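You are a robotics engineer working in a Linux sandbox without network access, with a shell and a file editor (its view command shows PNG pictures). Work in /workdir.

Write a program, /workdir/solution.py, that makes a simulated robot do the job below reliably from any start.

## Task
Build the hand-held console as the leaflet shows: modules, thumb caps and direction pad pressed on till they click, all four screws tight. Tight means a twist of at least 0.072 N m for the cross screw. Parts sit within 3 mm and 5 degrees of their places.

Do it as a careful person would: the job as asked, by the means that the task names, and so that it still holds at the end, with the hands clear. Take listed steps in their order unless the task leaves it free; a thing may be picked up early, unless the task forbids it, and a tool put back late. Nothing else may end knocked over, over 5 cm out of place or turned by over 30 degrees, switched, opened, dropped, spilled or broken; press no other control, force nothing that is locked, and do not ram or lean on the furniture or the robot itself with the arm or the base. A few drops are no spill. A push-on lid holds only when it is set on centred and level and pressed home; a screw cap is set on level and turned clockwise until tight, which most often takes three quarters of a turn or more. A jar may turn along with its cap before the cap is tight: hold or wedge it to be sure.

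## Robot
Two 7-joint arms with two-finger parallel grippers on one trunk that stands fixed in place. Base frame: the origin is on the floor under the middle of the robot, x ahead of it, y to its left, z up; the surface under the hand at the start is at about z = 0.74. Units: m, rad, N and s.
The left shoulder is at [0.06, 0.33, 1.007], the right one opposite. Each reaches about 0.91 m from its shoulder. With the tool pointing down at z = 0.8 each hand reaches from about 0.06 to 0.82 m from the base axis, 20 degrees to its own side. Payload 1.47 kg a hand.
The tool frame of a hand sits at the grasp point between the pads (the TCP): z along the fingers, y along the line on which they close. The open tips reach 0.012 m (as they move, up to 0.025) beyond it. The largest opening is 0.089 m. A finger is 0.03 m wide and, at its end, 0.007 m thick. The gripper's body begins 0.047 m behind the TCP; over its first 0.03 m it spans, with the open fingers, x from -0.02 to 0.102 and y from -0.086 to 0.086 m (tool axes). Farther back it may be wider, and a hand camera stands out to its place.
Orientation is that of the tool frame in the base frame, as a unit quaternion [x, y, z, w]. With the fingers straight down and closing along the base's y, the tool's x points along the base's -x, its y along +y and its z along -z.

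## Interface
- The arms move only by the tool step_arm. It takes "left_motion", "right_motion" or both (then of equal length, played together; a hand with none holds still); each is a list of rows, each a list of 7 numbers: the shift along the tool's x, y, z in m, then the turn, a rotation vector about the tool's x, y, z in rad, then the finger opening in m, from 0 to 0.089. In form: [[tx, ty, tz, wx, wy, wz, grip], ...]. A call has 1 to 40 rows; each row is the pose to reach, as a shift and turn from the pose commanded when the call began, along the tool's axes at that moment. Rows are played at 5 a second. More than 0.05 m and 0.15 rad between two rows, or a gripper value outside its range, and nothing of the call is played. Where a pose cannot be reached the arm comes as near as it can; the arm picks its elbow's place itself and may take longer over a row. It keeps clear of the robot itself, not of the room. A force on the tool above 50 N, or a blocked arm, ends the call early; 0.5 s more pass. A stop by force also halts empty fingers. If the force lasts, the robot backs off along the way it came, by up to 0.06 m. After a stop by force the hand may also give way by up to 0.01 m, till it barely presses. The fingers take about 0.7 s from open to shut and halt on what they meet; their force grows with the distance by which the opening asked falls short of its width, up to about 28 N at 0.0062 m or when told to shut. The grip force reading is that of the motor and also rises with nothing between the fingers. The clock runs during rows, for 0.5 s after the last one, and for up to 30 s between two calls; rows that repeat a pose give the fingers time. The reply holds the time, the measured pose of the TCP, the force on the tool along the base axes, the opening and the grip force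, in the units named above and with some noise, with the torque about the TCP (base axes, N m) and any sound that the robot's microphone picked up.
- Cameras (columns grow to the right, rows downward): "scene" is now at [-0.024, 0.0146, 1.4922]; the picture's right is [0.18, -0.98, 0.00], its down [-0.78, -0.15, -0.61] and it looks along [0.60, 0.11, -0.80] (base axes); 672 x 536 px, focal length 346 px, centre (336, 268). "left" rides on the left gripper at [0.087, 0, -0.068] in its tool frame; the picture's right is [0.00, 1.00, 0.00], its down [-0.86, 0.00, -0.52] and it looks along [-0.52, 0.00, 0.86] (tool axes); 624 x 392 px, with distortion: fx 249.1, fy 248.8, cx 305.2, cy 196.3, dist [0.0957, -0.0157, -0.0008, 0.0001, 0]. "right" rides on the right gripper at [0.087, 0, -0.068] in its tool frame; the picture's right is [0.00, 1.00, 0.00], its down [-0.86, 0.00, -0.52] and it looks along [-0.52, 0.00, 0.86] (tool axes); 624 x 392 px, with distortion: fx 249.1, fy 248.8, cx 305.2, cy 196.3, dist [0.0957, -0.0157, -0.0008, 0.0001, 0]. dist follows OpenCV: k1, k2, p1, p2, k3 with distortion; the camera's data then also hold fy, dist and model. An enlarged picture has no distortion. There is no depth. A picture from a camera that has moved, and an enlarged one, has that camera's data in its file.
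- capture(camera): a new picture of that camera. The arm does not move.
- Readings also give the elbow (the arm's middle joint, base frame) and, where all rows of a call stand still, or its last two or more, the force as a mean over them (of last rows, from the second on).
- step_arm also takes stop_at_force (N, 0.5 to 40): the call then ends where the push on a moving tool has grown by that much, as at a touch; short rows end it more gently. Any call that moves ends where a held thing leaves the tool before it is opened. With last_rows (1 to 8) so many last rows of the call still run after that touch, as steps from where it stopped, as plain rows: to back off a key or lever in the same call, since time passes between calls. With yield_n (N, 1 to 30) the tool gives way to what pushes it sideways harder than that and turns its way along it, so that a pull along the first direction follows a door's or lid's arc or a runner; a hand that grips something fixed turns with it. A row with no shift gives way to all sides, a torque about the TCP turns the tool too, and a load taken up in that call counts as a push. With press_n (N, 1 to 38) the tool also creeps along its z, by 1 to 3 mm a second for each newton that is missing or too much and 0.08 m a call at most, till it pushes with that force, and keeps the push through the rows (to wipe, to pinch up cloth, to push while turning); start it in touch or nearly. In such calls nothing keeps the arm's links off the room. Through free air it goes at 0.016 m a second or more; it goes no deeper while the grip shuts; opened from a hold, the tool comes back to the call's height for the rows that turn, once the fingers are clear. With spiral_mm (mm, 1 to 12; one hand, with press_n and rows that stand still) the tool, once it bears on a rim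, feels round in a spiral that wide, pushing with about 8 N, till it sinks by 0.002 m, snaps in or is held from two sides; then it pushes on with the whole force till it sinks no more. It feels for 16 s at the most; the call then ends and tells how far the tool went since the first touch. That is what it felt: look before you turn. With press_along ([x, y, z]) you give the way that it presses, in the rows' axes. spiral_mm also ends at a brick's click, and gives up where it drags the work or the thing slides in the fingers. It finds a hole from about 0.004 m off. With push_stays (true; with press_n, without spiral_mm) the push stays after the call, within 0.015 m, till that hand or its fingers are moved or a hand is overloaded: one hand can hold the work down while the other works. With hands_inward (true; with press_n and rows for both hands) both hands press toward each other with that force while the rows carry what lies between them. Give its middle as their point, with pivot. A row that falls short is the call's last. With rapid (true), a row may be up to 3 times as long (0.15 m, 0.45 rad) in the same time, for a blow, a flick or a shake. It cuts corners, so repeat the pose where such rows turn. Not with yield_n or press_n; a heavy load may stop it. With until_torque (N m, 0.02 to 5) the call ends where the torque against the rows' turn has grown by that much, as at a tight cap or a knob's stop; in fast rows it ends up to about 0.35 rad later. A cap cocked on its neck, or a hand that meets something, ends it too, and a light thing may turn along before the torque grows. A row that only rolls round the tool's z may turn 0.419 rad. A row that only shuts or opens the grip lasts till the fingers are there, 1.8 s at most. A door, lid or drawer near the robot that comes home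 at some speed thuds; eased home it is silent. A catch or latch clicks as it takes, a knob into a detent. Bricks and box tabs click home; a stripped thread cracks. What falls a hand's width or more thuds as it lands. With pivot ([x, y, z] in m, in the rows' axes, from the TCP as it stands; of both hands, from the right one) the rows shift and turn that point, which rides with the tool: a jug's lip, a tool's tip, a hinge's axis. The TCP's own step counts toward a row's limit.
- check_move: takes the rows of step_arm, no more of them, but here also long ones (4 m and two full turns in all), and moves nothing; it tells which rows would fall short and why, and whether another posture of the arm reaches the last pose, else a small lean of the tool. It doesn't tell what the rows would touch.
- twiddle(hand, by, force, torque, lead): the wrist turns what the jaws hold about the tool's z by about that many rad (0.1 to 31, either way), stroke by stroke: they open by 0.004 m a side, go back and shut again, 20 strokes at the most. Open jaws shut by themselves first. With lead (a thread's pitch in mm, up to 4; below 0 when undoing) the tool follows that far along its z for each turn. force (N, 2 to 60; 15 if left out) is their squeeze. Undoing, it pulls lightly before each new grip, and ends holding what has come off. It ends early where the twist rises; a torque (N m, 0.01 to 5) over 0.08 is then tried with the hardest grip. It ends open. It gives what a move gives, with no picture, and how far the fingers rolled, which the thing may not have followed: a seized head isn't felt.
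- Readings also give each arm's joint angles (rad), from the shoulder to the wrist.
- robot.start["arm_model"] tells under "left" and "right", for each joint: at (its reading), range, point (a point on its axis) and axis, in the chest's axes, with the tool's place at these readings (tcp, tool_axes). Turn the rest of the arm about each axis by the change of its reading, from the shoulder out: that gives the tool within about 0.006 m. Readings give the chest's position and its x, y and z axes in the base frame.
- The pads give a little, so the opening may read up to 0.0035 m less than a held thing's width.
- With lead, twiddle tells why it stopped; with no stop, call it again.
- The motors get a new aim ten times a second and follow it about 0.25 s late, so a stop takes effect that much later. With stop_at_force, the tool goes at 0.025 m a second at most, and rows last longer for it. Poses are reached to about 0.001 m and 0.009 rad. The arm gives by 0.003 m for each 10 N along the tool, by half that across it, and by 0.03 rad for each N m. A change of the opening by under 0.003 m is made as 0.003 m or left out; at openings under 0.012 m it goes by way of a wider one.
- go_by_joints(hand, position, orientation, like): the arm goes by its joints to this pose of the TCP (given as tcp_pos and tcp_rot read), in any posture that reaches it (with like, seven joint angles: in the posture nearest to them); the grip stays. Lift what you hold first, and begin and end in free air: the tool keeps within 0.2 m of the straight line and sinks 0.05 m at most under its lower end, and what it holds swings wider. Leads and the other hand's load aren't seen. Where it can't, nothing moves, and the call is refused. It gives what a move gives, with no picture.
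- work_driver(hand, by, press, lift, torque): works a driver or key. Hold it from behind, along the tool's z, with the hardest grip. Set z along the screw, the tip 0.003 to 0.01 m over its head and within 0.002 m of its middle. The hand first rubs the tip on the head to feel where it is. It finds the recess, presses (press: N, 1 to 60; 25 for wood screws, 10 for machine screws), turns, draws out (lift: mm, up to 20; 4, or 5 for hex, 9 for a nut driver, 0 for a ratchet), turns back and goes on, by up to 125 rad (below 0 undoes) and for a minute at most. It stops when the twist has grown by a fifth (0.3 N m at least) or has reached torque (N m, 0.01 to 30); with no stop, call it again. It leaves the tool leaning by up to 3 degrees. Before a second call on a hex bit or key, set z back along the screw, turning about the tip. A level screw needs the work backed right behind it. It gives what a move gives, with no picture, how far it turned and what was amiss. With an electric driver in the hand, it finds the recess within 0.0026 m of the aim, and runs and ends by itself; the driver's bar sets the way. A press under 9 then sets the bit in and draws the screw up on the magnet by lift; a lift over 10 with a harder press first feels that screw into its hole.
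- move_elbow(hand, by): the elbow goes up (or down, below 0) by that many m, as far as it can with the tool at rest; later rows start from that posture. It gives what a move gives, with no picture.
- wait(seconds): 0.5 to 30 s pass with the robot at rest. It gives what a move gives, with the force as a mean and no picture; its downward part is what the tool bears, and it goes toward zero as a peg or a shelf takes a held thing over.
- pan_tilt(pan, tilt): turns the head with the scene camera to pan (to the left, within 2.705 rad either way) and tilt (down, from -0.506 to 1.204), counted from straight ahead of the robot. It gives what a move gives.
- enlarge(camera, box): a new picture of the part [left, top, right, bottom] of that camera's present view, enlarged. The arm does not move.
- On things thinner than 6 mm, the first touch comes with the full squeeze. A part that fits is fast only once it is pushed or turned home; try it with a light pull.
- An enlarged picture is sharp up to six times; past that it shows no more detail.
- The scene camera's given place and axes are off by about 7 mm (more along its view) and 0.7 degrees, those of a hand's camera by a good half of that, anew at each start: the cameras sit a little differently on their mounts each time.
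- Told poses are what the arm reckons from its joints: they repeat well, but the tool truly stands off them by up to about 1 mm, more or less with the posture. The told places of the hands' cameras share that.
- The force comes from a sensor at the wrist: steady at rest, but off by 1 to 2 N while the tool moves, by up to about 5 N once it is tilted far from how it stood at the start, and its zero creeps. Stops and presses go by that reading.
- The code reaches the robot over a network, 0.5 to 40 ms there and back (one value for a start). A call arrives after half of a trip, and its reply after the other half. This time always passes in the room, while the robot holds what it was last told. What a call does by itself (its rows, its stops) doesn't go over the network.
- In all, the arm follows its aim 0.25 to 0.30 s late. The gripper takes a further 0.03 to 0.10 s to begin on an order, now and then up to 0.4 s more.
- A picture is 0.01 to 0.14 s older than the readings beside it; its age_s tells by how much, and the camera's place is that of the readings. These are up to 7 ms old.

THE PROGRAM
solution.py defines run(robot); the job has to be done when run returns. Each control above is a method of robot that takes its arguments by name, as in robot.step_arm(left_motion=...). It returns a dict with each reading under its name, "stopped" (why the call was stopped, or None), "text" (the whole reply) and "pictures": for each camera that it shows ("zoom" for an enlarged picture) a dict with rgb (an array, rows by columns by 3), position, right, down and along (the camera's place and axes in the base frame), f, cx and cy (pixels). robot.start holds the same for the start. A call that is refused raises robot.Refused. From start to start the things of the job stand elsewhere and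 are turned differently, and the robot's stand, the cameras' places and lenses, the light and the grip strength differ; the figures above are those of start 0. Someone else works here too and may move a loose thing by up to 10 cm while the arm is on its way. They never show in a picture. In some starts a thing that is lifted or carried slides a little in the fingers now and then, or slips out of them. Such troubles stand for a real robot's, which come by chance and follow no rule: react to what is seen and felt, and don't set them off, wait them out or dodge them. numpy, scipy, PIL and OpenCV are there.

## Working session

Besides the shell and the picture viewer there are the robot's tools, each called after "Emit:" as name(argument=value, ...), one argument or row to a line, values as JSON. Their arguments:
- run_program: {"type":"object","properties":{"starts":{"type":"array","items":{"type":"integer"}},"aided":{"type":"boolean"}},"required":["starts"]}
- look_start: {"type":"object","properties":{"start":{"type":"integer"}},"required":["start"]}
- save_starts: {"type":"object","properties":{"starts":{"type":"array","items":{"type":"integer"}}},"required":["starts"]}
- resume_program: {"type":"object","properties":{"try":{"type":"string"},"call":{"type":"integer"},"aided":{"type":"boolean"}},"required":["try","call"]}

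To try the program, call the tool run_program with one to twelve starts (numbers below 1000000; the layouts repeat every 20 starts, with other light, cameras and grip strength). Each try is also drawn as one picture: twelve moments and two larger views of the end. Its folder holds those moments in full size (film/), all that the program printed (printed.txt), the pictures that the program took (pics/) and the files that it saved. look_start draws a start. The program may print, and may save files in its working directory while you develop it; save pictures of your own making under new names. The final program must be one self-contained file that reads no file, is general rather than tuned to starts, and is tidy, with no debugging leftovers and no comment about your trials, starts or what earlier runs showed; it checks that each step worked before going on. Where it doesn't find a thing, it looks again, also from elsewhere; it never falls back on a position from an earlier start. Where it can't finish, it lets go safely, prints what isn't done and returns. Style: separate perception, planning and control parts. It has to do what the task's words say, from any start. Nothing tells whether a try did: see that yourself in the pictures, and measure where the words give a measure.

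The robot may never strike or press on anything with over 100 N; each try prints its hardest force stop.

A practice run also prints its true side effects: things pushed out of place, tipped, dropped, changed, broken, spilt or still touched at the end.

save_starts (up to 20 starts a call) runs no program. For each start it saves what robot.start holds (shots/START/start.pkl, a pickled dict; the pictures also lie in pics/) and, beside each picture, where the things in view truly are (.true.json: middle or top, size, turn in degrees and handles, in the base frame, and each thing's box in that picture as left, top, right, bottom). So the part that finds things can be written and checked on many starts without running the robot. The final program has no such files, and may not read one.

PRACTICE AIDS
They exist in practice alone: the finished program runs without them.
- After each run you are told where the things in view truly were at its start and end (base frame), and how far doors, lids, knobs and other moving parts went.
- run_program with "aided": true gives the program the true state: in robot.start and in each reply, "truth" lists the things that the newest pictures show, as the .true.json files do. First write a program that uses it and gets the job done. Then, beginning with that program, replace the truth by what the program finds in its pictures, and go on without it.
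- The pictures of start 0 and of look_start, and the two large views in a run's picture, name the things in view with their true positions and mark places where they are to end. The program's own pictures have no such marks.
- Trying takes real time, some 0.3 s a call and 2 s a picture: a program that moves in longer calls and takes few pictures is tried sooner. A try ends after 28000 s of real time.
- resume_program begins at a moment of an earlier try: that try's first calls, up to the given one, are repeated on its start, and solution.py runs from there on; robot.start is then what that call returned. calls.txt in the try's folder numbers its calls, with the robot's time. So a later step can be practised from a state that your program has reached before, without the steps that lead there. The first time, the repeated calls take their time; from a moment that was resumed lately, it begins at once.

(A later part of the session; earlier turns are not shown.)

```bash
cd /workdir && cat src/a_geometry.py src/b_models.py
```

```text
"""Builds the hand-held console of the leaflet with a two-armed robot.

Parts of this file: geometry, part models, perception, planning, control and the job itself.
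Lengths are in metres, except in the part models, which are written in millimetres.
"""
import itertools

import cv2
import numpy as np
from scipy.optimize import least_squares
from scipy.spatial.transform import Rotation

# ======================================================================== geometry

MM = 0.001
UP = np.array([0.0, 0.0, 1.0])


def unit(v):
    v = np.asarray(v, float)
    return v / np.maximum(np.linalg.norm(v, axis=-1, keepdims=True), 1e-12)


def wrap(angle, period=2 * np.pi):
    return (angle + period / 2) % period - period / 2


def rotation(axis, angle):
    x, y, z = axis
    k = np.array([[0, -z, y], [z, 0, -x], [-y, x, 0]])
    return np.eye(3) + np.sin(angle) * k + (1 - np.cos(angle)) * (k @ k)


def frame(rot=None, pos=(0, 0, 0)):
    t = np.eye(4)
    t[:3, :3] = np.eye(3) if rot is None else rot
    t[:3, 3] = pos
    return t


def shift(x=0.0, y=0.0, z=0.0):
    return frame(None, (x, y, z))


def turn_x(angle):
    return frame(rotation((1, 0, 0), angle))


def turn_y(angle):
    return frame(rotation((0, 1, 0), angle))


def turn_z(angle):
    return frame(rotation((0, 0, 1), angle))


def flat(x, y, z, yaw):
    return shift(x, y, z) @ turn_z(yaw)


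def twist(six):
    """The frame given by a shift and a rotation vector."""
    return frame(Rotation.from_rotvec(six[3:]).as_matrix(), six[:3])


def untwist(t):
    return np.r_[t[:3, 3], Rotation.from_matrix(t[:3, :3]).as_rotvec()]


def inverse(t):
    return frame(t[:3, :3].T, -t[:3, :3].T @ t[:3, 3])


def apply(t, points):
    return np.asarray(points, float) @ t[:3, :3].T + t[:3, 3]


def yaw_of(t):
    return float(np.arctan2(t[1, 0], t[0, 0]))


def tilt_of(t):
    return float(np.arccos(np.clip(t[2, 2], -1, 1)))


def levelled(t):
    return flat(*t[:3, 3], yaw_of(t))


def spun(pose, toward):
    """The pose turned about its own z until its x points as near as can be along the given direction."""
    x, y, _ = np.asarray(toward) @ pose[:3, :3]
    return pose @ turn_z(np.arctan2(y, x))


def apart(a, b):
    """Distance between two frames in the plane of the bench."""
    return float(np.linalg.norm(a[:2, 3] - b[:2, 3]))


# ======================================================================== part models
# A part's frame has its origin in the middle of its underside. In the finished console x points to
# the player's right and y away from the player.

# An edge shows always, where its outside or its inside faces the camera, from low down on, or only from beneath.
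ALWAYS, OUTWARD, INWARD, LOW, BENEATH = 0, 1, -1, 2, 3


def outline_line(a, b, z, seen=ALWAYS, weight=1.0):
    """Points on a level edge from a to b, whose outside lies to the right."""
    a, b = np.array(a, float), np.array(b, float)
    length = np.linalg.norm(b - a)
    count = int(np.clip(length / 2.0, 2, 26))
    margin = min(0.25, 1.5 / length)
    along = unit(b - a)
    return [(*(a + s * (b - a)), z, along[1], -along[0], seen, weight)
            for s in np.linspace(margin, 1 - margin, count)]


def outline_polygon(corners, z, seen=ALWAYS, weight=1.0):
    return [point for a, b in zip(corners, corners[1:] + corners[:1])
            for point in outline_line(a, b, z, seen, weight)]


def outline_rect(x, y, length, width, z, seen=ALWAYS, weight=1.0):
    corners = [(x + sx * length / 2, y + sy * width / 2) for sx, sy in ((-1, -1), (1, -1), (1, 1), (-1, 1))]
    return outline_polygon(corners, z, seen, weight)


def outline_circle(x, y, diameter, z, seen=ALWAYS, weight=1.0, least=10):
    angles = np.linspace(0, 2 * np.pi, int(np.clip(diameter * 1.6, least, 40)), endpoint=False)
    return [(x + diameter / 2 * np.cos(a), y + diameter / 2 * np.sin(a), z, np.cos(a), np.sin(a), seen, weight)
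            for a in angles]


def outline_cross(length, width, z, ends, seen=ALWAYS):
    a, b = width / 2, length / 2
    return [point for k in range(4)
            for start, end, height in (((a, -a), (b, -a), z), ((b, -a), (b, a), ends), ((b, a), (a, a), z))
            for point in outline_line(*apply(turn_z(k * np.pi / 2), [(*start, 0), (*end, 0)])[:, :2], height, seen)]


def cutout(outline, *measures, top=28, bottom=25):
    """The rims of an opening in a plate. Where the opening's wall is in sight, its lower rim is the clear one."""
    return outline(*measures, top, ALWAYS, 0.3) + outline(*measures, top, OUTWARD) + outline(*measures, bottom, INWARD)


def box(x, y, length, width, bottom, top):
    return x, y, length / 2, width / 2, bottom, top, 0


def cylinder(x, y, diameter, bottom, top):
    return x, y, diameter / 2, diameter / 2, bottom, top, 1


def both_sides(make, places):
    return [item for x, y in places for side in (-1, 1) for item in make(side * x, y)]


def walls_of(solids, spacing):
    """Points on the upright faces of the solids."""
    points = []
    for x, y, hx, hy, bottom, top, is_round in solids:
        if is_round:
            rim = [(hx * np.cos(a), hx * np.sin(a)) for a in np.arange(48) * np.pi / 24]
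        else:
            xs, ys = (np.linspace(-half, half, int(2 * half / spacing) + 2) for half in (hx, hy))
            rim = [*itertools.product(xs, (-hy, hy)), *itertools.product((-hx, hx), ys)]
        points += [(x + u, y + v, z) for u, v in rim for z in np.linspace(bottom, top, int((top - bottom) / spacing) + 2)]
    return np.array(points)


class Shape:
    """The visible edges and the solid blocks of a part, with what helps to recognise it.

    `body` is the shape that is fitted in free space, and `own` its pose in this one's frame.
    """

    def __init__(self, name, size, edges, solids, period=2 * np.pi, tint=None, rests=(0,), hides_edges=True):
        edges = np.array(edges, float)
        self.name = name
        self.size = np.array(size) * MM
        self.radius = float(np.hypot(*self.size[:2]) / 2)
        self.points = edges[:, :3] * MM
        self.normals = np.c_[edges[:, 3:5], np.zeros(len(edges))]
        self.tangents = np.cross(UP, self.normals)
        self.seen = edges[:, 5]
        self.weights = edges[:, 6]
        self.solids = np.array(solids, float) * ([MM] * 6 + [1])
        self.walls = walls_of(self.solids, max(1.5 * MM, self.radius / 15))
        self.middle = (self.walls.min(axis=0) + self.walls.max(axis=0)) / 2
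        self.shields = self.solids if hides_edges else []
        self.period = period
        self.tint = tint
        self.rests = np.array(rests) * MM
        self.body, self.own = self, np.eye(4)

    def edges(self, pose, eye):
        """Edge points and their directions in the base frame, and which of them face the eye."""
        points = apply(pose, self.points)
        sight = unit(eye - points) @ pose[:3, :3]
        visible = np.select([self.seen == ALWAYS, self.seen == LOW, self.seen == BENEATH],
                            [True, sight[:, 2] < 0.55, sight[:, 2] < -0.7],
                            np.sum(sight * self.normals, axis=1) * self.seen > 0.2)
        return points, self.tangents @ pose[:3, :3].T, visible


class Turned(Shape):
    """A round thing about its own z. Its flanks, given as heights and radii, show as outlines from any side."""

    def __init__(self, name, size, rims, flanks, spacing, solids, period=0, tint=None):
        super().__init__(name, size, rims, solids, period, tint)
        self.flanks = np.array([(z, r0 + (z - z0) * (r1 - r0) / (z1 - z0), (r1 - r0) / (z1 - z0))
                                for flank in flanks for (z0, r0), (z1, r1) in zip(flank, flank[1:])
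                                for z in np.arange(z0 + min(spacing, z1 - z0) / 2, z1, spacing)]) * [MM, MM, 1]
        self.weights = np.r_[self.weights, np.ones(2 * len(self.flanks))]

    def edges(self, pose, eye):
        points, tangents, visible = super().edges(pose, eye)
        x, y, z = apply(inverse(pose), eye)
        heights, radii, slopes = np.tile(self.flanks, (2, 1)).T
        grazing = (radii + slopes * (z - heights)) / max(np.hypot(x, y), 1e-6)
        angles = np.arctan2(y, x) + np.repeat((-1, 1), len(self.flanks)) * np.arccos(np.clip(grazing, -1, 1))
        outward = np.c_[np.cos(angles), np.sin(angles), np.zeros(len(angles))]
        return (np.r_[points, apply(pose, outward * radii[:, None] + heights[:, None] * UP)],
                np.r_[tangents, unit(UP + slopes[:, None] * outward) @ pose[:3, :3].T],
                np.r_[visible, np.abs(grazing) < 0.95])


SCREW_HOLES = [(sx * 110.65, sy * 45.65) for sx, sy in ((-1, -1), (1, 1), (1, -1), (-1, 1))]
CORNERS = [(110.65, -45.65), (110.65, 45.65)]
STUDS = [(94, -22), (94, 30), (20, -22), (20, 33)]
SCREEN_POSTS = list(itertools.product((-47.5, 47.5), (-26.5, 26.5)))
BUTTONS = [(86, -8.4), (86, -23.6), (78.4, -16), (93.6, -16)]

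BACK = Shape(
    "back shell", (240, 110, 39),
    outline_rect(0, 0, 240.2, 110.1, 14) + outline_rect(0, 0, 234.1, 104.1, 13.8)
    + both_sides(lambda x, y: outline_rect(x, y, 5.2, 5.2, 39.1, weight=2), CORNERS)
    + both_sides(lambda x, y: outline_circle(x, y, 6.85, 13), STUDS)
    + both_sides(lambda x, y: outline_circle(x, y, 32, 6.6, weight=0.3), [(57.5, -31)])
    + outline_rect(0, 7, 64.6, 40, 7, weight=0.3),
    [box(0, 0, 240, 110, 0, 3), box(0, -53.5, 240, 3, 0, 14), box(0, 53.5, 240, 3, 0, 14),
     box(-118.5, 0, 3, 110, 0, 14), box(118.5, 0, 3, 110, 0, 14)]
    + both_sides(lambda x, y: [box(x, y, 12, 12, 0, 39)], CORNERS)
    + both_sides(lambda x, y: [cylinder(x, y, 7, 0, 13)], STUDS + [(64, 4)]),
    tint="pale")

BOARD = Shape(
    "main board", (204, 64, 32),
    outline_rect(0, 0, 204, 64.1, 1.5)
    + both_sides(lambda x, y: outline_circle(x, y, 4.5, 1.7, weight=2), [(64, 0)])
    + outline_rect(-23.75, 17, 37.2, 4.9, 8.6) + outline_rect(-23.75, -17, 37.2, 4.9, 8.6)
    + outline_rect(33.15, 14, 21.9, 4.9, 8.6) + outline_rect(33.15, -14, 21.9, 4.9, 8.6)
    + outline_rect(7.95, 0, 13.9, 25.8, 11.1)
    + both_sides(lambda x, y: outline_rect(x, y, 15.9, 15.7, 13.6), [(86, 19)])
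    + outline_circle(-86, -16, 18.1, 10.1) + outline_circle(-86, -16, 10, 22.1)
    + outline_circle(86, -16, 28.6, 1.7, OUTWARD)
    + [point for x, y in BUTTONS for point in outline_circle(x, y, 8.5, 32.1)],
    [box(0, 0, 204, 64, 0, 1.6), box(7.95, 0, 14, 26, 1.6, 11), cylinder(86, -16, 28.6, 1.6, 28),
     cylinder(-86, -16, 18, 1.6, 10), cylinder(-86, -16, 10, 1.6, 22)]
    + [box(x, side * y, length, 4.9, 1.6, 8.6) for x, y, length in ((-23.75, 17, 37.2), (33.15, 14, 21.9))
       for side in (-1, 1)]
    + [cylinder(x, y, 8.5, 28, 32) for x, y in BUTTONS]
    + both_sides(lambda x, y: [box(x, y, 16, 16, 1.6, 13.6), cylinder(x, y, 4, 13, 31)], [(86, 19)])
    + [box(x, y, 9, 9, 1.6, 24.5) for x, y in SCREEN_POSTS],
    tint="green", rests=(14, 0))

FRONT = Shape(
    "front shell", (240, 110, 28),
    outline_rect(0, 0, 240.2, 109.9, 28) + cutout(outline_rect, 0, 4, 94.2, 54.1)
    + both_sides(lambda x, y: cutout(outline_circle, x, y, 31), [(86, -12)])
    + both_sides(lambda x, y: cutout(outline_circle, x, y, 21.7), [(86, 23)])
    + both_sides(lambda x, y: outline_circle(x, y, 5.5, 28.2, weight=2), CORNERS),
    [box(0, -39, 240, 32, 0, 28), box(0, 43, 240, 24, 0, 28), box(-83.5, 0, 73, 110, 0, 28),
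     box(83.5, 0, 73, 110, 0, 28)],
    tint="teal", hides_edges=False)

SCREEN = Shape(
    "screen", (100, 58, 6),
    outline_rect(0, 0, 99.2, 57.4, 6.1) + outline_rect(0, 0, 99.8, 58, 0, OUTWARD, 0.5),
    [box(0, 0, 100, 58, 0, 6)], period=np.pi, tint="dark", rests=(14, 0))

BATTERY = Shape(
    "battery", (60, 36, 9.4),
    outline_rect(0, 0, 58, 34.8, 9.4) + outline_rect(0, 0, 59.9, 36, 0, OUTWARD, 0.5)
    + outline_line((-21.6, -17), (-21.6, 17), 9.4, weight=0.5) + outline_rect(0, 0, 59.9, 36, 0, LOW),
    [box(0, 0, 60, 36, 0, 9)], tint="yellow")

SPEAKER = Turned(
    "speaker", (28, 28, 8.6),
    outline_circle(0, 0, 27.9, 8.6) + outline_circle(0, 0, 24.8, 8.6, weight=0.5) + outline_circle(0, 0, 27.9, 0.8, LOW),
    [[(1, 14), (8, 14)]], 3.5, [cylinder(0, 0, 28, 0, 8.6)], tint="dark")

PROCESSOR = Shape(
    "processor module", (40, 40, 15),
    outline_rect(0, 0, 40, 40, 7.6) + outline_rect(0, -17.6, 10.1, 3.15, 7.7, weight=2) + outline_rect(0, 0, 40, 40, 6, LOW)
    + [point for fin in np.linspace(-9.475, 9.475, 6) for x in (fin - 0.525, fin + 0.525)
       for point in outline_line((x, -10), (x, 10), 14.6, weight=0.3)],
    [box(0, 0, 40, 40, 6, 7.6), box(0, 0, 20, 20, 7.6, 14.6), box(0, -17, 35, 0.9, 0, 6), box(0, 17, 35, 0.9, 0, 6)],
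    tint="blue")

AMPLIFIER = Shape(
    "amplifier module", (24, 34, 15),
    outline_rect(0, 0, 24, 34, 7.6) + outline_rect(0, -14.6, 10.1, 3.15, 7.7, weight=2) + outline_rect(0, 0, 24, 34, 6, LOW)
    + both_sides(lambda x, y: outline_circle(x, y, 6.9, 14.4), [(4.4, 3)]),
    [box(0, 0, 24, 34, 6, 7.6), box(0, -14, 19, 0.9, 0, 6), box(0, 14, 19, 0.9, 0, 6)]
    + both_sides(lambda x, y: [cylinder(x, y, 6.9, 7.6, 14.4)], [(4.4, 3)]),
    tint="red")

CAP = Turned(
    "thumb cap", (19, 19, 15),
    outline_circle(0, 0, 19, 15) + outline_circle(0, 0, 14.8, 0, OUTWARD, 0.5)
    + outline_circle(0, 0, 19, 12.5, LOW, 0.5) + outline_circle(0, 0, 14.8, 0, LOW, 0.5),
    [[(0, 7.4), (12.5, 7.4)], [(12.5, 9.5), (15, 9.5)]], 2,
    [cylinder(0, 0, 19, 12.5, 15), cylinder(0, 0, 14.8, 0, 13)], tint="dark")

PAD = Turned(
    "direction pad", (27, 27, 14),
    outline_cross(27, 8.6, 14, 13.4) + outline_cross(27, 8.6, 7, 7, LOW) + outline_circle(0, 0, 17.5, 0, LOW),
    [[(0, 8.75), (7, 8.75)]], 3.5, [box(0, 0, 27, 8.6, 7, 13.6), box(0, 0, 8.6, 27, 7, 13.6), cylinder(0, 0, 17.5, 0, 7)],
    period=np.pi / 2, tint="orange")

LEAFLET_LEAN = np.radians(28)
LEAFLET = Shape(
    "leaflet", (60, 420, 260),
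    [point for y in (-210, -105, 0, 105) for point in outline_line((0, y), (0, y + 105), 0)]
    + [(z * np.tan(LEAFLET_LEAN), side * 210, z, 0, side, ALWAYS, 4) for z in (6, 12, 18, 24) for side in (-1, 1)],
    [box(75, 0, 150, 430, 0, 300)])


class Lying(Shape):
    """A round thing at rest on the bench, seen from above: a level shape whose x runs from its tip to its back."""

    def __init__(self, turned, own, size, solids, tint):
        points, tangents, visible = turned.edges(own, UP)
        visible &= ~hidden(points, UP, turned.solids, own)
        rows = [(*point / MM, *unit(np.cross(tangent, UP))[:2], ALWAYS, 1)
                for point, tangent in zip(points[visible], tangents[visible])]
        super().__init__(turned.name, size, rows, solids, tint=tint)
        self.body, self.own = turned, own


def finger_reach(width):
    """How far the finger tips stand beyond the TCP at this opening."""
    return float(np.sqrt(0.055 ** 2 - (width / 2 - 0.009) ** 2) - 0.030)


def gripper_solids(width):
    """The fingers and their links in the tool frame."""
    half, tip = width / 2 / MM, finger_reach(width) / MM
    solids = [solid for side in (-1, 1) for solid in (
        box(0, side * (half + 3.5), 31, 8, tip - 38, tip + 0.5),
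        box(0, side * (half + 10.5), 19, 8, tip - 48, tip - 8.5),
        box(0, side * (half / 2 + 28), 30, half + 50, -50, tip - 42))]
    return np.array(solids, float) * ([MM] * 6 + [1])


def hidden(points, eye, solids, pose, inset=0.4 * MM):
    """Which points lie behind one of the solids, seen from the eye."""
    local = inverse(pose)
    start = apply(local, points)[:, None]
    ray = apply(local, eye) - start
    ray = np.where(np.abs(ray) < 1e-9, 1e-9, ray)
    centre = np.c_[solids[:, :2], solids[:, 4:6].mean(axis=1)]
    half = np.c_[solids[:, 2:4], (solids[:, 5] - solids[:, 4]) / 2] - inset
    ends = np.sort([(centre - half - start) / ray, (centre + half - start) / ray], axis=0)
    enter, leave = np.maximum(ends[0].max(axis=2), 0), np.minimum(ends[1].min(axis=2), 1)
    offset, level = (start - centre)[..., :2], ray[..., :2]
    nearest = np.clip(-(offset * level).sum(axis=2) / (level ** 2).sum(axis=2), enter, leave)
    through_round = np.linalg.norm(offset + nearest[..., None] * level, axis=2) < half[:, 0]
    return ((enter < leave) & ((solids[:, 6] == 0) | through_round)).any(axis=1)


def clearance(points, solids, pose):
    """The least distance from the points to the solids; below zero inside."""
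    local = apply(inverse(pose), points)[:, None]
    side = np.abs(local[..., :2] - solids[:, :2])
    gap_box = side - solids[:, 2:4]
    gap_box = np.linalg.norm(np.maximum(gap_box, 0), axis=2) + np.minimum(gap_box.max(axis=2), 0)
    gap = np.where(solids[:, 6] > 0, np.linalg.norm(side, axis=2) - solids[:, 2], gap_box)
    rise = np.maximum(local[..., 2] - solids[:, 5], solids[:, 4] - local[..., 2])
    return float((np.hypot(np.maximum(gap, 0), np.maximum(rise, 0)) + np.minimum(np.maximum(gap, rise), 0)).min())


SCREW_TIP, SCREW_TOP = -9.5 * MM, 2.5 * MM
SCREW = Turned(
    "screw", (9, 9, 12),
    outline_circle(0, 0, 8.9, -1.5, OUTWARD, least=20) + outline_circle(0, 0, 8.9, 1.1, OUTWARD, least=20)
    + outline_circle(0, 0, 7.35, 2.5, weight=0.5, least=20) + outline_circle(0, 0, 5.7, 2.5, weight=0.5, least=20)
    + outline_circle(0, 0, 3.4, -9.5, OUTWARD, 0.7) + outline_circle(0, 0, 3.4, -9.5, BENEATH, least=14)
    + outline_circle(0, 0, 8.9, -1.5, BENEATH, least=30),
    [[(-8.4, 2.35), (-2.8, 2.35)], [(-1.55, 4.45), (1.2, 4.45)]], 0.75,
    [cylinder(0, 0, 8.8, -1.5, 2.2), cylinder(0, 0, 4.7, -9, -1.5)], tint="metal")
LYING_SCREW = Lying(SCREW, shift(z=4.74 * MM) @ turn_y(np.radians(71.3)), (20, 9, 9), [box(-3.5, 0, 13, 9, 0, 9)],
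                    "metal")

DRIVER_TIP = -103.3 * MM
BLADE_RIM = outline_circle(0, 0, 6, -87.7, OUTWARD, 3, least=20)
BLADE_FLANKS = [[(-103, 1.2), (-101.5, 2.4), (-99, 2.9), (-88, 2.9)], [(-87, 3), (-6, 3)]]
HANDLE_FLANK = [(0, 10), (1.5, 11.8), (4.5, 13), (9, 13.1), (15, 12.3), (23, 12.5), (30, 13.8), (40, 15.5), (50, 16.2),
                (86, 16.5), (92, 16.2), (96, 15), (99, 12.3), (101, 8.5)]
DRIVER_SOLIDS = [cylinder(0, 0, 5.6, -98, 0), cylinder(0, 0, 23.6, 2, 36), cylinder(0, 0, 29.5, 38, 93)]
BLADE = Turned("blade", (6, 6, 103), BLADE_RIM, BLADE_FLANKS, 2.5, DRIVER_SOLIDS)
DRIVER = Turned(
    "screwdriver", (33, 33, 205),
    BLADE_RIM + outline_circle(0, 0, 24.6, 23.4, OUTWARD) + outline_circle(0, 0, 32, 85.7, OUTWARD),
    BLADE_FLANKS + [HANDLE_FLANK], 2.5, DRIVER_SOLIDS)
LYING_DRIVER = Lying(DRIVER, shift(z=11.3 * MM) @ turn_y(np.radians(86.3)), (205, 33, 32),
                     [box(-52, 0, 100, 6, 0, 14), box(50, 0, 104, 32, 0, 31)], "yellow")
```

```bash
cd /workdir && cat src/c_vision.py
```

```text
# ======================================================================== perception: pictures and edges

FEWEST_EDGES = 20


def disc(diameter):
    size = max(1, int(diameter)) | 1
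    return cv2.getStructuringElement(cv2.MORPH_ELLIPSE, (size, size))


class View:
    """One picture without distortion, with the place of its camera."""

    def __init__(self, picture, mount=None, covers=()):
        axes = Rotation.from_matrix(np.c_[picture["right"], picture["down"], picture["along"]]).as_matrix()
        self.told = frame(axes, picture["position"])
        self.mount = np.eye(4) if mount is None else mount
        self.focal = float(picture["f"])
        self.centre = np.array([picture["cx"], picture["cy"]]) - 0.5
        self.rgb = np.asarray(picture["rgb"])
        gain = 120.0 / np.clip(np.percentile(self.rgb, 70), 60, 200)
        self.image = cv2.GaussianBlur(np.sqrt(self.rgb.astype(np.float32) * np.float32(255 * gain)), (0, 0), 0.9)
        self.covers = list(covers)
        change = np.linalg.norm(self.image[:, 2:] - self.image[:, :-2], axis=2) / 2
        self.grain = float(np.percentile(change, 30))

    @property
    def camera(self):
        return self.told @ self.mount

    @property
    def eye(self):
        return self.camera[:3, 3]

    def project(self, points):
        local = apply(inverse(self.camera), points)
        depth = np.maximum(local[..., 2], 1e-3)
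        return local[..., :2] / depth[..., None] * self.focal + self.centre, depth

    def on_plane(self, pixels, height):
        pixels = np.asarray(pixels, float)
        rays = np.concatenate([(pixels - self.centre) / self.focal, np.ones_like(pixels[..., :1])], axis=-1)
        rays = rays @ self.camera[:3, :3].T
        return self.eye + rays * ((height - self.eye[2]) / rays[..., 2:])

    def inside(self, pixels, margin=4):
        rows, columns = self.image.shape[:2]
        return np.all((pixels >= margin) & (pixels <= [columns - 1 - margin, rows - 1 - margin]), axis=-1)

    def sample(self, pixels, image=None):
        pixels = np.asarray(pixels, np.float32)
        grid = pixels.reshape(pixels.shape[0], -1, 2)
        values = cv2.remap(self.image if image is None else image, grid, None, cv2.INTER_LINEAR,
                           borderMode=cv2.BORDER_REPLICATE)
        return values.reshape(pixels.shape[:-1] + (-1,))

    def masked(self, pixels):
        """Which pixels show the robot's own fingers."""
        if not self.covers:
            return np.zeros(pixels.shape[:-1], bool)
        mask = np.zeros(self.image.shape[:2], np.uint8)
        signs = np.array(list(itertools.product((-1, 1), (-1, 1), (0, 1))))
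        for solids, pose in self.covers:
            for x, y, hx, hy, bottom, top, _ in solids:
                corners = [x, y, bottom] + signs * [hx, hy, top - bottom]
                outline = np.clip(self.project(apply(pose, corners))[0], -2e4, 2e4).astype(np.int32)
                cv2.fillConvexPoly(mask, cv2.convexHull(outline), 255)
        return self.sample(pixels, cv2.dilate(mask, np.ones((9, 9), np.uint8)))[..., 0] > 0


class Plan:
    """The pictures redrawn from above on a level plane: rows run along y, columns along x."""

    def __init__(self, views, low, high, height, step):
        self.low, self.step, self.height, self.eye = np.array(low, float), step, height, views[0].eye
        xs, ys = (np.arange(a, b + step / 2, step) for a, b in zip(low, high))
        self.points = np.stack([*np.meshgrid(xs, ys), np.full((len(ys), len(xs)), height)], axis=-1)
        total = np.zeros(self.points.shape, np.float32)
        weight = np.zeros(self.points.shape[:2], np.float32)
        for view in views:
            pixels, depth = view.project(self.points)
            rows, columns = view.image.shape[:2]
            inward = np.minimum(pixels, [columns - 1, rows - 1] - pixels).min(axis=-1)
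            share = np.clip(inward, 0, 40).astype(np.float32)
            if not share.any():
                continue
            spread = 0.45 * step * view.focal / np.median(depth)
            image = cv2.GaussianBlur(view.image, (0, 0), spread) if spread > 0.8 else view.image
            share *= ~view.masked(pixels)
            total += view.sample(pixels, image) * share[..., None]
            weight += share
        self.valid = cv2.erode((weight > 0).astype(np.uint8), np.ones((3, 3), np.uint8)) > 0
        self.image = total / np.maximum(weight, 1e-6)[..., None]

    def cells(self, points):
        cells = np.round((np.asarray(points)[..., :2] - self.low) / self.step).astype(int)
        return np.clip(cells[..., 1], 0, self.valid.shape[0] - 1), np.clip(cells[..., 0], 0, self.valid.shape[1] - 1)

    def covered_by(self, shape, pose, margin):
        """The cells that a part hides from the camera."""
        mask = np.zeros(self.valid.shape, np.uint8)
        square = np.array(list(itertools.product((-1, 1), (-1, 1))))
        ring = np.array([(np.cos(a), np.sin(a)) for a in np.arange(16) * np.pi / 8])
        for x, y, hx, hy, bottom, top, is_round in shape.solids:
            rim = (ring if is_round else square) * [hx, hy] + [x, y]
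            corners = apply(pose, [(*point, z) for point in rim for z in (0, top)])
            corners = self.eye + (corners - self.eye) * ((self.height - self.eye[2]) / (corners[:, 2:] - self.eye[2]))
            cells = np.round((corners[:, :2] - self.low) / self.step).astype(np.int32)
            cv2.fillConvexPoly(mask, cv2.convexHull(cells), 1)
        return cv2.dilate(mask, disc(2 * margin / self.step)) > 0

    def tensor(self):
        gx, gy = (cv2.Sobel(self.image, cv2.CV_32F, *order, scale=0.125) * self.valid[..., None]
                  for order in ((1, 0), (0, 1)))
        return (gx * gx).sum(axis=2), (gy * gy).sum(axis=2), (gx * gy).sum(axis=2)

    def directions(self):
        """Edge directions as doubled angles, of length 1 at a clear edge and 0 on a plain surface."""
        xx, yy, xy = self.tensor()
        floor = max(2.5, 4 * np.sqrt(np.percentile((xx + yy)[self.valid], 30))) if self.valid.any() else 1.0
        thin = cv2.GaussianBlur(xx + yy, (0, 0), 1.0) * 0.5
        field = np.dstack([xx - yy, 2 * xy]) / (0.5 * (xx + yy) + thin + floor ** 2)[..., None]
        return field[..., 0] + 1j * field[..., 1]


def search(shape, views, low, high, base, step, yaws, count=3):
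    """The level poses between two corners at which the shape's edges agree best with the pictures."""
    top = shape.seen == ALWAYS
    levels = np.round(shape.points[:, 2] / (1.5 * step)).astype(int)
    margin = int(shape.radius / step) + 3
    low, high = np.array(low, float), np.array(high, float)
    fields = {level: Plan(views, low - margin * step, high + margin * step,
                          base + shape.points[top & (levels == level), 2].mean(), step).directions()
              for level in set(levels[top])}
    rows, columns = np.array(next(iter(fields.values())).shape) - 2 * margin
    fields = {level: np.ascontiguousarray(field.astype(np.complex64)) for level, field in fields.items()}
    weights = shape.weights[top] / shape.weights[top].sum()
    angles = np.arctan2(shape.normals[top, 1], shape.normals[top, 0])
    scores = np.empty((len(yaws), rows, columns), np.float32)
    for score, yaw in zip(scores, yaws):
        cells = np.round(apply(turn_z(yaw), shape.points[top])[:, :2] / step).astype(int) + margin
        total = np.zeros((rows, columns), np.complex64)
        for (i, j), level, factor in zip(cells, levels[top], weights * np.exp(-2j * (angles + yaw))):
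            total += np.complex64(factor) * fields[level][j:j + rows, i:i + columns]
        score[:] = total.real
    found = []
    near = max(2, int(0.25 * shape.size[:2].min() / step))
    for _ in range(count):
        k, j, i = np.unravel_index(np.argmax(scores), scores.shape)
        if scores[k, j, i] <= 0:
            break
        found.append((float(scores[k, j, i]), flat(*(low + step * np.array([i, j])), base, yaws[k])))
        alike = np.abs(wrap(np.array(yaws) - yaws[k], shape.period or 1e-6)) < 0.6
        scores[alike, max(0, j - near):j + near + 1, max(0, i - near):i + near + 1] = -1
    return found


class Relief:
    """A box of space seen from several places: how well each cell agrees with an edge in each of twelve directions."""

    def __init__(self, looks, low, high, step):
        self.low, self.steps = low, np.array([step, step, 3 * step])
        field = np.array([np.mean([Plan(views, low[:2], high[:2], z, step).directions() for views in looks], axis=0)
                          for z in np.arange(low[2], high[2], 3 * step)])
        self.agreement = [(field * np.exp(-1j * k * np.pi / 6)).real.astype(np.float32) for k in range(12)]

    def scores(self, points, tangents, counts):
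        """The mean agreement of the edge points, shifted by each number of cells up to the counts along x, y and z."""
        cells = np.round((points - self.low) / self.steps).astype(int)
        directions = np.round(np.arctan2(tangents[:, 0], -tangents[:, 1]) * 12 / np.pi).astype(int) % 12
        total = np.zeros(counts[::-1], np.float32)
        for (i, j, k), direction in zip(cells.tolist(), directions.tolist()):
            total += self.agreement[direction][k:k + counts[2], j:j + counts[1], i:i + counts[0]]
        return total / len(points)


def attitudes(shape, most_tilt):
    """The part, with its middle at the origin, tipped in all ways up to the given tilt."""
    for tilt in np.arange(0, most_tilt + 0.01, np.pi / 12):
        count = max(1, round(shape.period * np.sin(tilt) / 0.28))
        for k in range(count):
            yield turn_y(tilt) @ turn_z(shape.period * k / count) @ shift(*-shape.middle)


def seen_from_above(shape, pose, count):
    """A number of the edge points that show from above, their directions, and the weight of all that show."""
    points, tangents, visible = shape.edges(pose, UP)
    visible &= np.abs(tangents[:, 2]) < 0.85
    if len(shape.shields):
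        visible &= ~hidden(points, UP, shape.shields, pose)
    weights = np.cumsum(shape.weights * visible)
    chosen = np.searchsorted(weights, (np.arange(count) + 0.5) / count * weights[-1])
    return points[chosen], tangents[chosen], weights[-1]


def search_tumbled(shape, looks, places, floor, height, most_tilt):
    """For each way in which the part may be turned, the pose that agrees best with the pictures; the best first.

    Its middle is over a valid cell of the plan `places`, and it lies up to `height` over the floor.
    """
    step, margin = places.step, 1.1 * shape.radius + 0.5 * shape.size[2]
    counts = (*places.valid.shape[::-1], int(height / (3 * step)) + 2)
    relief = Relief(looks, np.r_[places.low - margin, floor - 3 * step],
                    np.r_[places.points[-1, -1, :2] + margin, floor + height + 2 * margin + 9 * step], step)
    found = []
    for attitude in attitudes(shape, most_tilt):
        points, tangents, amount = seen_from_above(shape, attitude, 48)
        corner = shift(*places.low, floor - apply(attitude, shape.walls)[:, 2].min())
        for yaw in np.linspace(0, 2 * np.pi, int(np.pi * shape.radius / step), endpoint=False):
            turned = corner @ turn_z(yaw)
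            scores = relief.scores(apply(turned, points), tangents @ turned[:3, :3].T, counts) * places.valid
            best = np.unravel_index(np.argmax(scores), scores.shape)
            found.append((scores[best] * amount ** 0.25, shift(*best[::-1] * relief.steps) @ turned @ attitude))
    return [pose for _, pose in sorted(found, key=lambda entry: -entry[0])]


def edge_matches(shape, pose, view, reach, blockers=()):
    """Looks across each visible edge point for the edge in the picture.

    Returns the points, the direction in which a point's shift changes its miss, the misses, the weights
    (zero where no edge shows) and the weight of all points that ought to show.
    """
    points, tangents, visible = shape.edges(pose, view.eye)
    pixels, depth = view.project(points)
    visible = visible & view.inside(pixels)
    for solids, place in [(shape.shields, pose), *view.covers, *blockers]:
        if visible.any() and len(solids):
            visible[visible] = ~hidden(points[visible], view.eye, solids, place)
    if not visible.any():
        return np.zeros((0, 3)), np.zeros((0, 3)), np.zeros(0), np.zeros(0), 0.0
    points, pixels, depth = points[visible], pixels[visible], depth[visible]
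    along = unit(view.project(points + 1e-4 * tangents[visible])[0] - pixels)
    across = np.c_[-along[:, 1], along[:, 0]]
    span = max(2, int(np.ceil(reach * view.focal / np.median(depth))))
    steps = np.arange(-span - 1, span + 2)
    grid = (pixels[:, None, None] + steps[:, None, None] * across[:, None, None]
            + np.array([-2.0, 0.0, 2.0])[:, None] * along[:, None, None])
    strip = view.sample(grid)
    profile = strip.mean(axis=2)
    lengthwise = np.linalg.norm(strip[:, 2:-2, 2] - strip[:, 2:-2, 0], axis=2) / 4
    change = np.linalg.norm(profile[:, 2:] - profile[:, :-2], axis=2) / 2
    before, peak, after = change[:, :-2], change[:, 1:-1], change[:, 2:]
    floor = max(1.2, 1.8 * view.grain)
    crest = (peak >= before) & (peak >= after) & (lengthwise < 0.45 * peak)
    merit = np.sqrt(peak) * np.exp(-0.8 * (steps[2:-2] / span) ** 2) * crest
    best = np.arange(len(points)), np.argmax(merit, axis=1)
    bend = np.minimum(before[best] - 2 * peak[best] + after[best], -1e-6)
    offset = steps[2:-2][best[1]] + np.clip(0.5 * (before[best] - after[best]) / bend, -0.5, 0.5)
    clear = (merit[best] > 0) * np.clip(peak[best] / floor - 1, 0, 1)
    slope = np.c_[across, -np.sum(across * (pixels - view.centre), axis=1) / view.focal]
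    weights = shape.weights[visible]
    return points, slope @ view.camera[:3, :3].T, offset * depth / view.focal, weights * clear, float(weights.sum())


class Fit:
    """A fitted pose, the share and the amount of the expected edges that agree with it, and its covariance."""

    def __init__(self, pose, quality, support, covariance):
        self.pose, self.quality, self.support, self.covariance = pose, quality, support, covariance


def fit(shape, pose, views, spread, reaches, blockers=()):
    """Moves the shape onto its edges. `spread` is the doubt about the pose, along and about its own axes."""
    start, stiffness = pose, 1 / np.array(spread, float) ** 2
    pixel = min(np.linalg.norm(view.eye - pose[:3, 3]) / view.focal for view in views)
    for reach in reaches:
        found = [edge_matches(shape, pose, view, reach, blockers) for view in views]
        points, slopes, misses, weights = (np.concatenate([f[k] for f in found]) for k in range(4))
        slopes, arms = slopes @ pose[:3, :3], apply(inverse(pose), points)
        jacobian = np.c_[slopes, np.cross(arms, slopes)]
        scale = max(reach / 3, 0.6 * pixel)
        gone, change = untwist(inverse(start) @ pose), np.zeros(6)
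        for _ in range(6):
            robust = weights / (1 + ((misses - jacobian @ change) / scale) ** 2) / (2 * scale) ** 2
            normal = (jacobian.T * robust) @ jacobian + np.diag(stiffness)
            change = np.linalg.solve(normal, (jacobian.T * robust) @ misses - stiffness * gone)
        pose = pose @ twist(change)
    tolerance = max(0.3 * MM, 1.0 * pixel)
    found = [edge_matches(shape, pose, view, 1.5 * tolerance, blockers) for view in views]
    agree = sum(float(np.sum(f[3] * (np.abs(f[2]) < tolerance))) for f in found)
    return Fit(pose, agree / max(sum(f[4] for f in found), FEWEST_EDGES), agree, np.linalg.inv(normal))


def camera_mount(sightings):
    """How a hand's camera truly sits against its told place, from fits of one still part seen from many sides.

    A sighting is the told camera frame, the mount assumed so far and the fit. Returns the mount, the part's
    pose and how far each sighting is left from it.
    """
    told = [sighting[0] for sighting in sightings]
    seen = [inverse(camera @ mount) @ result.pose for camera, mount, result in sightings]
    posture = np.diag([0.3 * MM] * 3 + [0.0015] * 3) ** 2
    weights = [np.linalg.cholesky(np.linalg.inv(result.covariance + posture)).T for _, _, result in sightings]
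    start = sightings[0][2].pose

    def gaps(unknown):
        part = start @ twist(unknown[6:])
        return [untwist(inverse(camera @ twist(unknown[:6]) @ local) @ part) for camera, local in zip(told, seen)]

    def misses(unknown):
        scaled = [weight @ gap for weight, gap in zip(weights, gaps(unknown))]
        return np.concatenate([*scaled, unknown[:6] / ([0.005] * 3 + [0.008] * 3)])

    unknown = least_squares(misses, np.zeros(12), x_scale=0.001, loss="soft_l1").x
    return twist(unknown[:6]), start @ twist(unknown[6:]), [np.linalg.norm(gap[:3]) for gap in gaps(unknown)]


def head_mount(landmarks):
    """How the head camera truly sits. A landmark is its told frame, a point in its own axes and that point's true place."""
    def misses(unknown):
        gaps = [np.cross(unit(seen), apply(inverse(told @ twist(unknown)), place)) / 0.002 for told, seen, place in landmarks]
        return np.concatenate([*(gap / (1 + gap @ gap / 4) ** 0.25 for gap in gaps), unknown / ([0.007] * 3 + [0.01] * 3)])
    return twist(least_squares(misses, np.zeros(6), x_scale=0.001).x)
```

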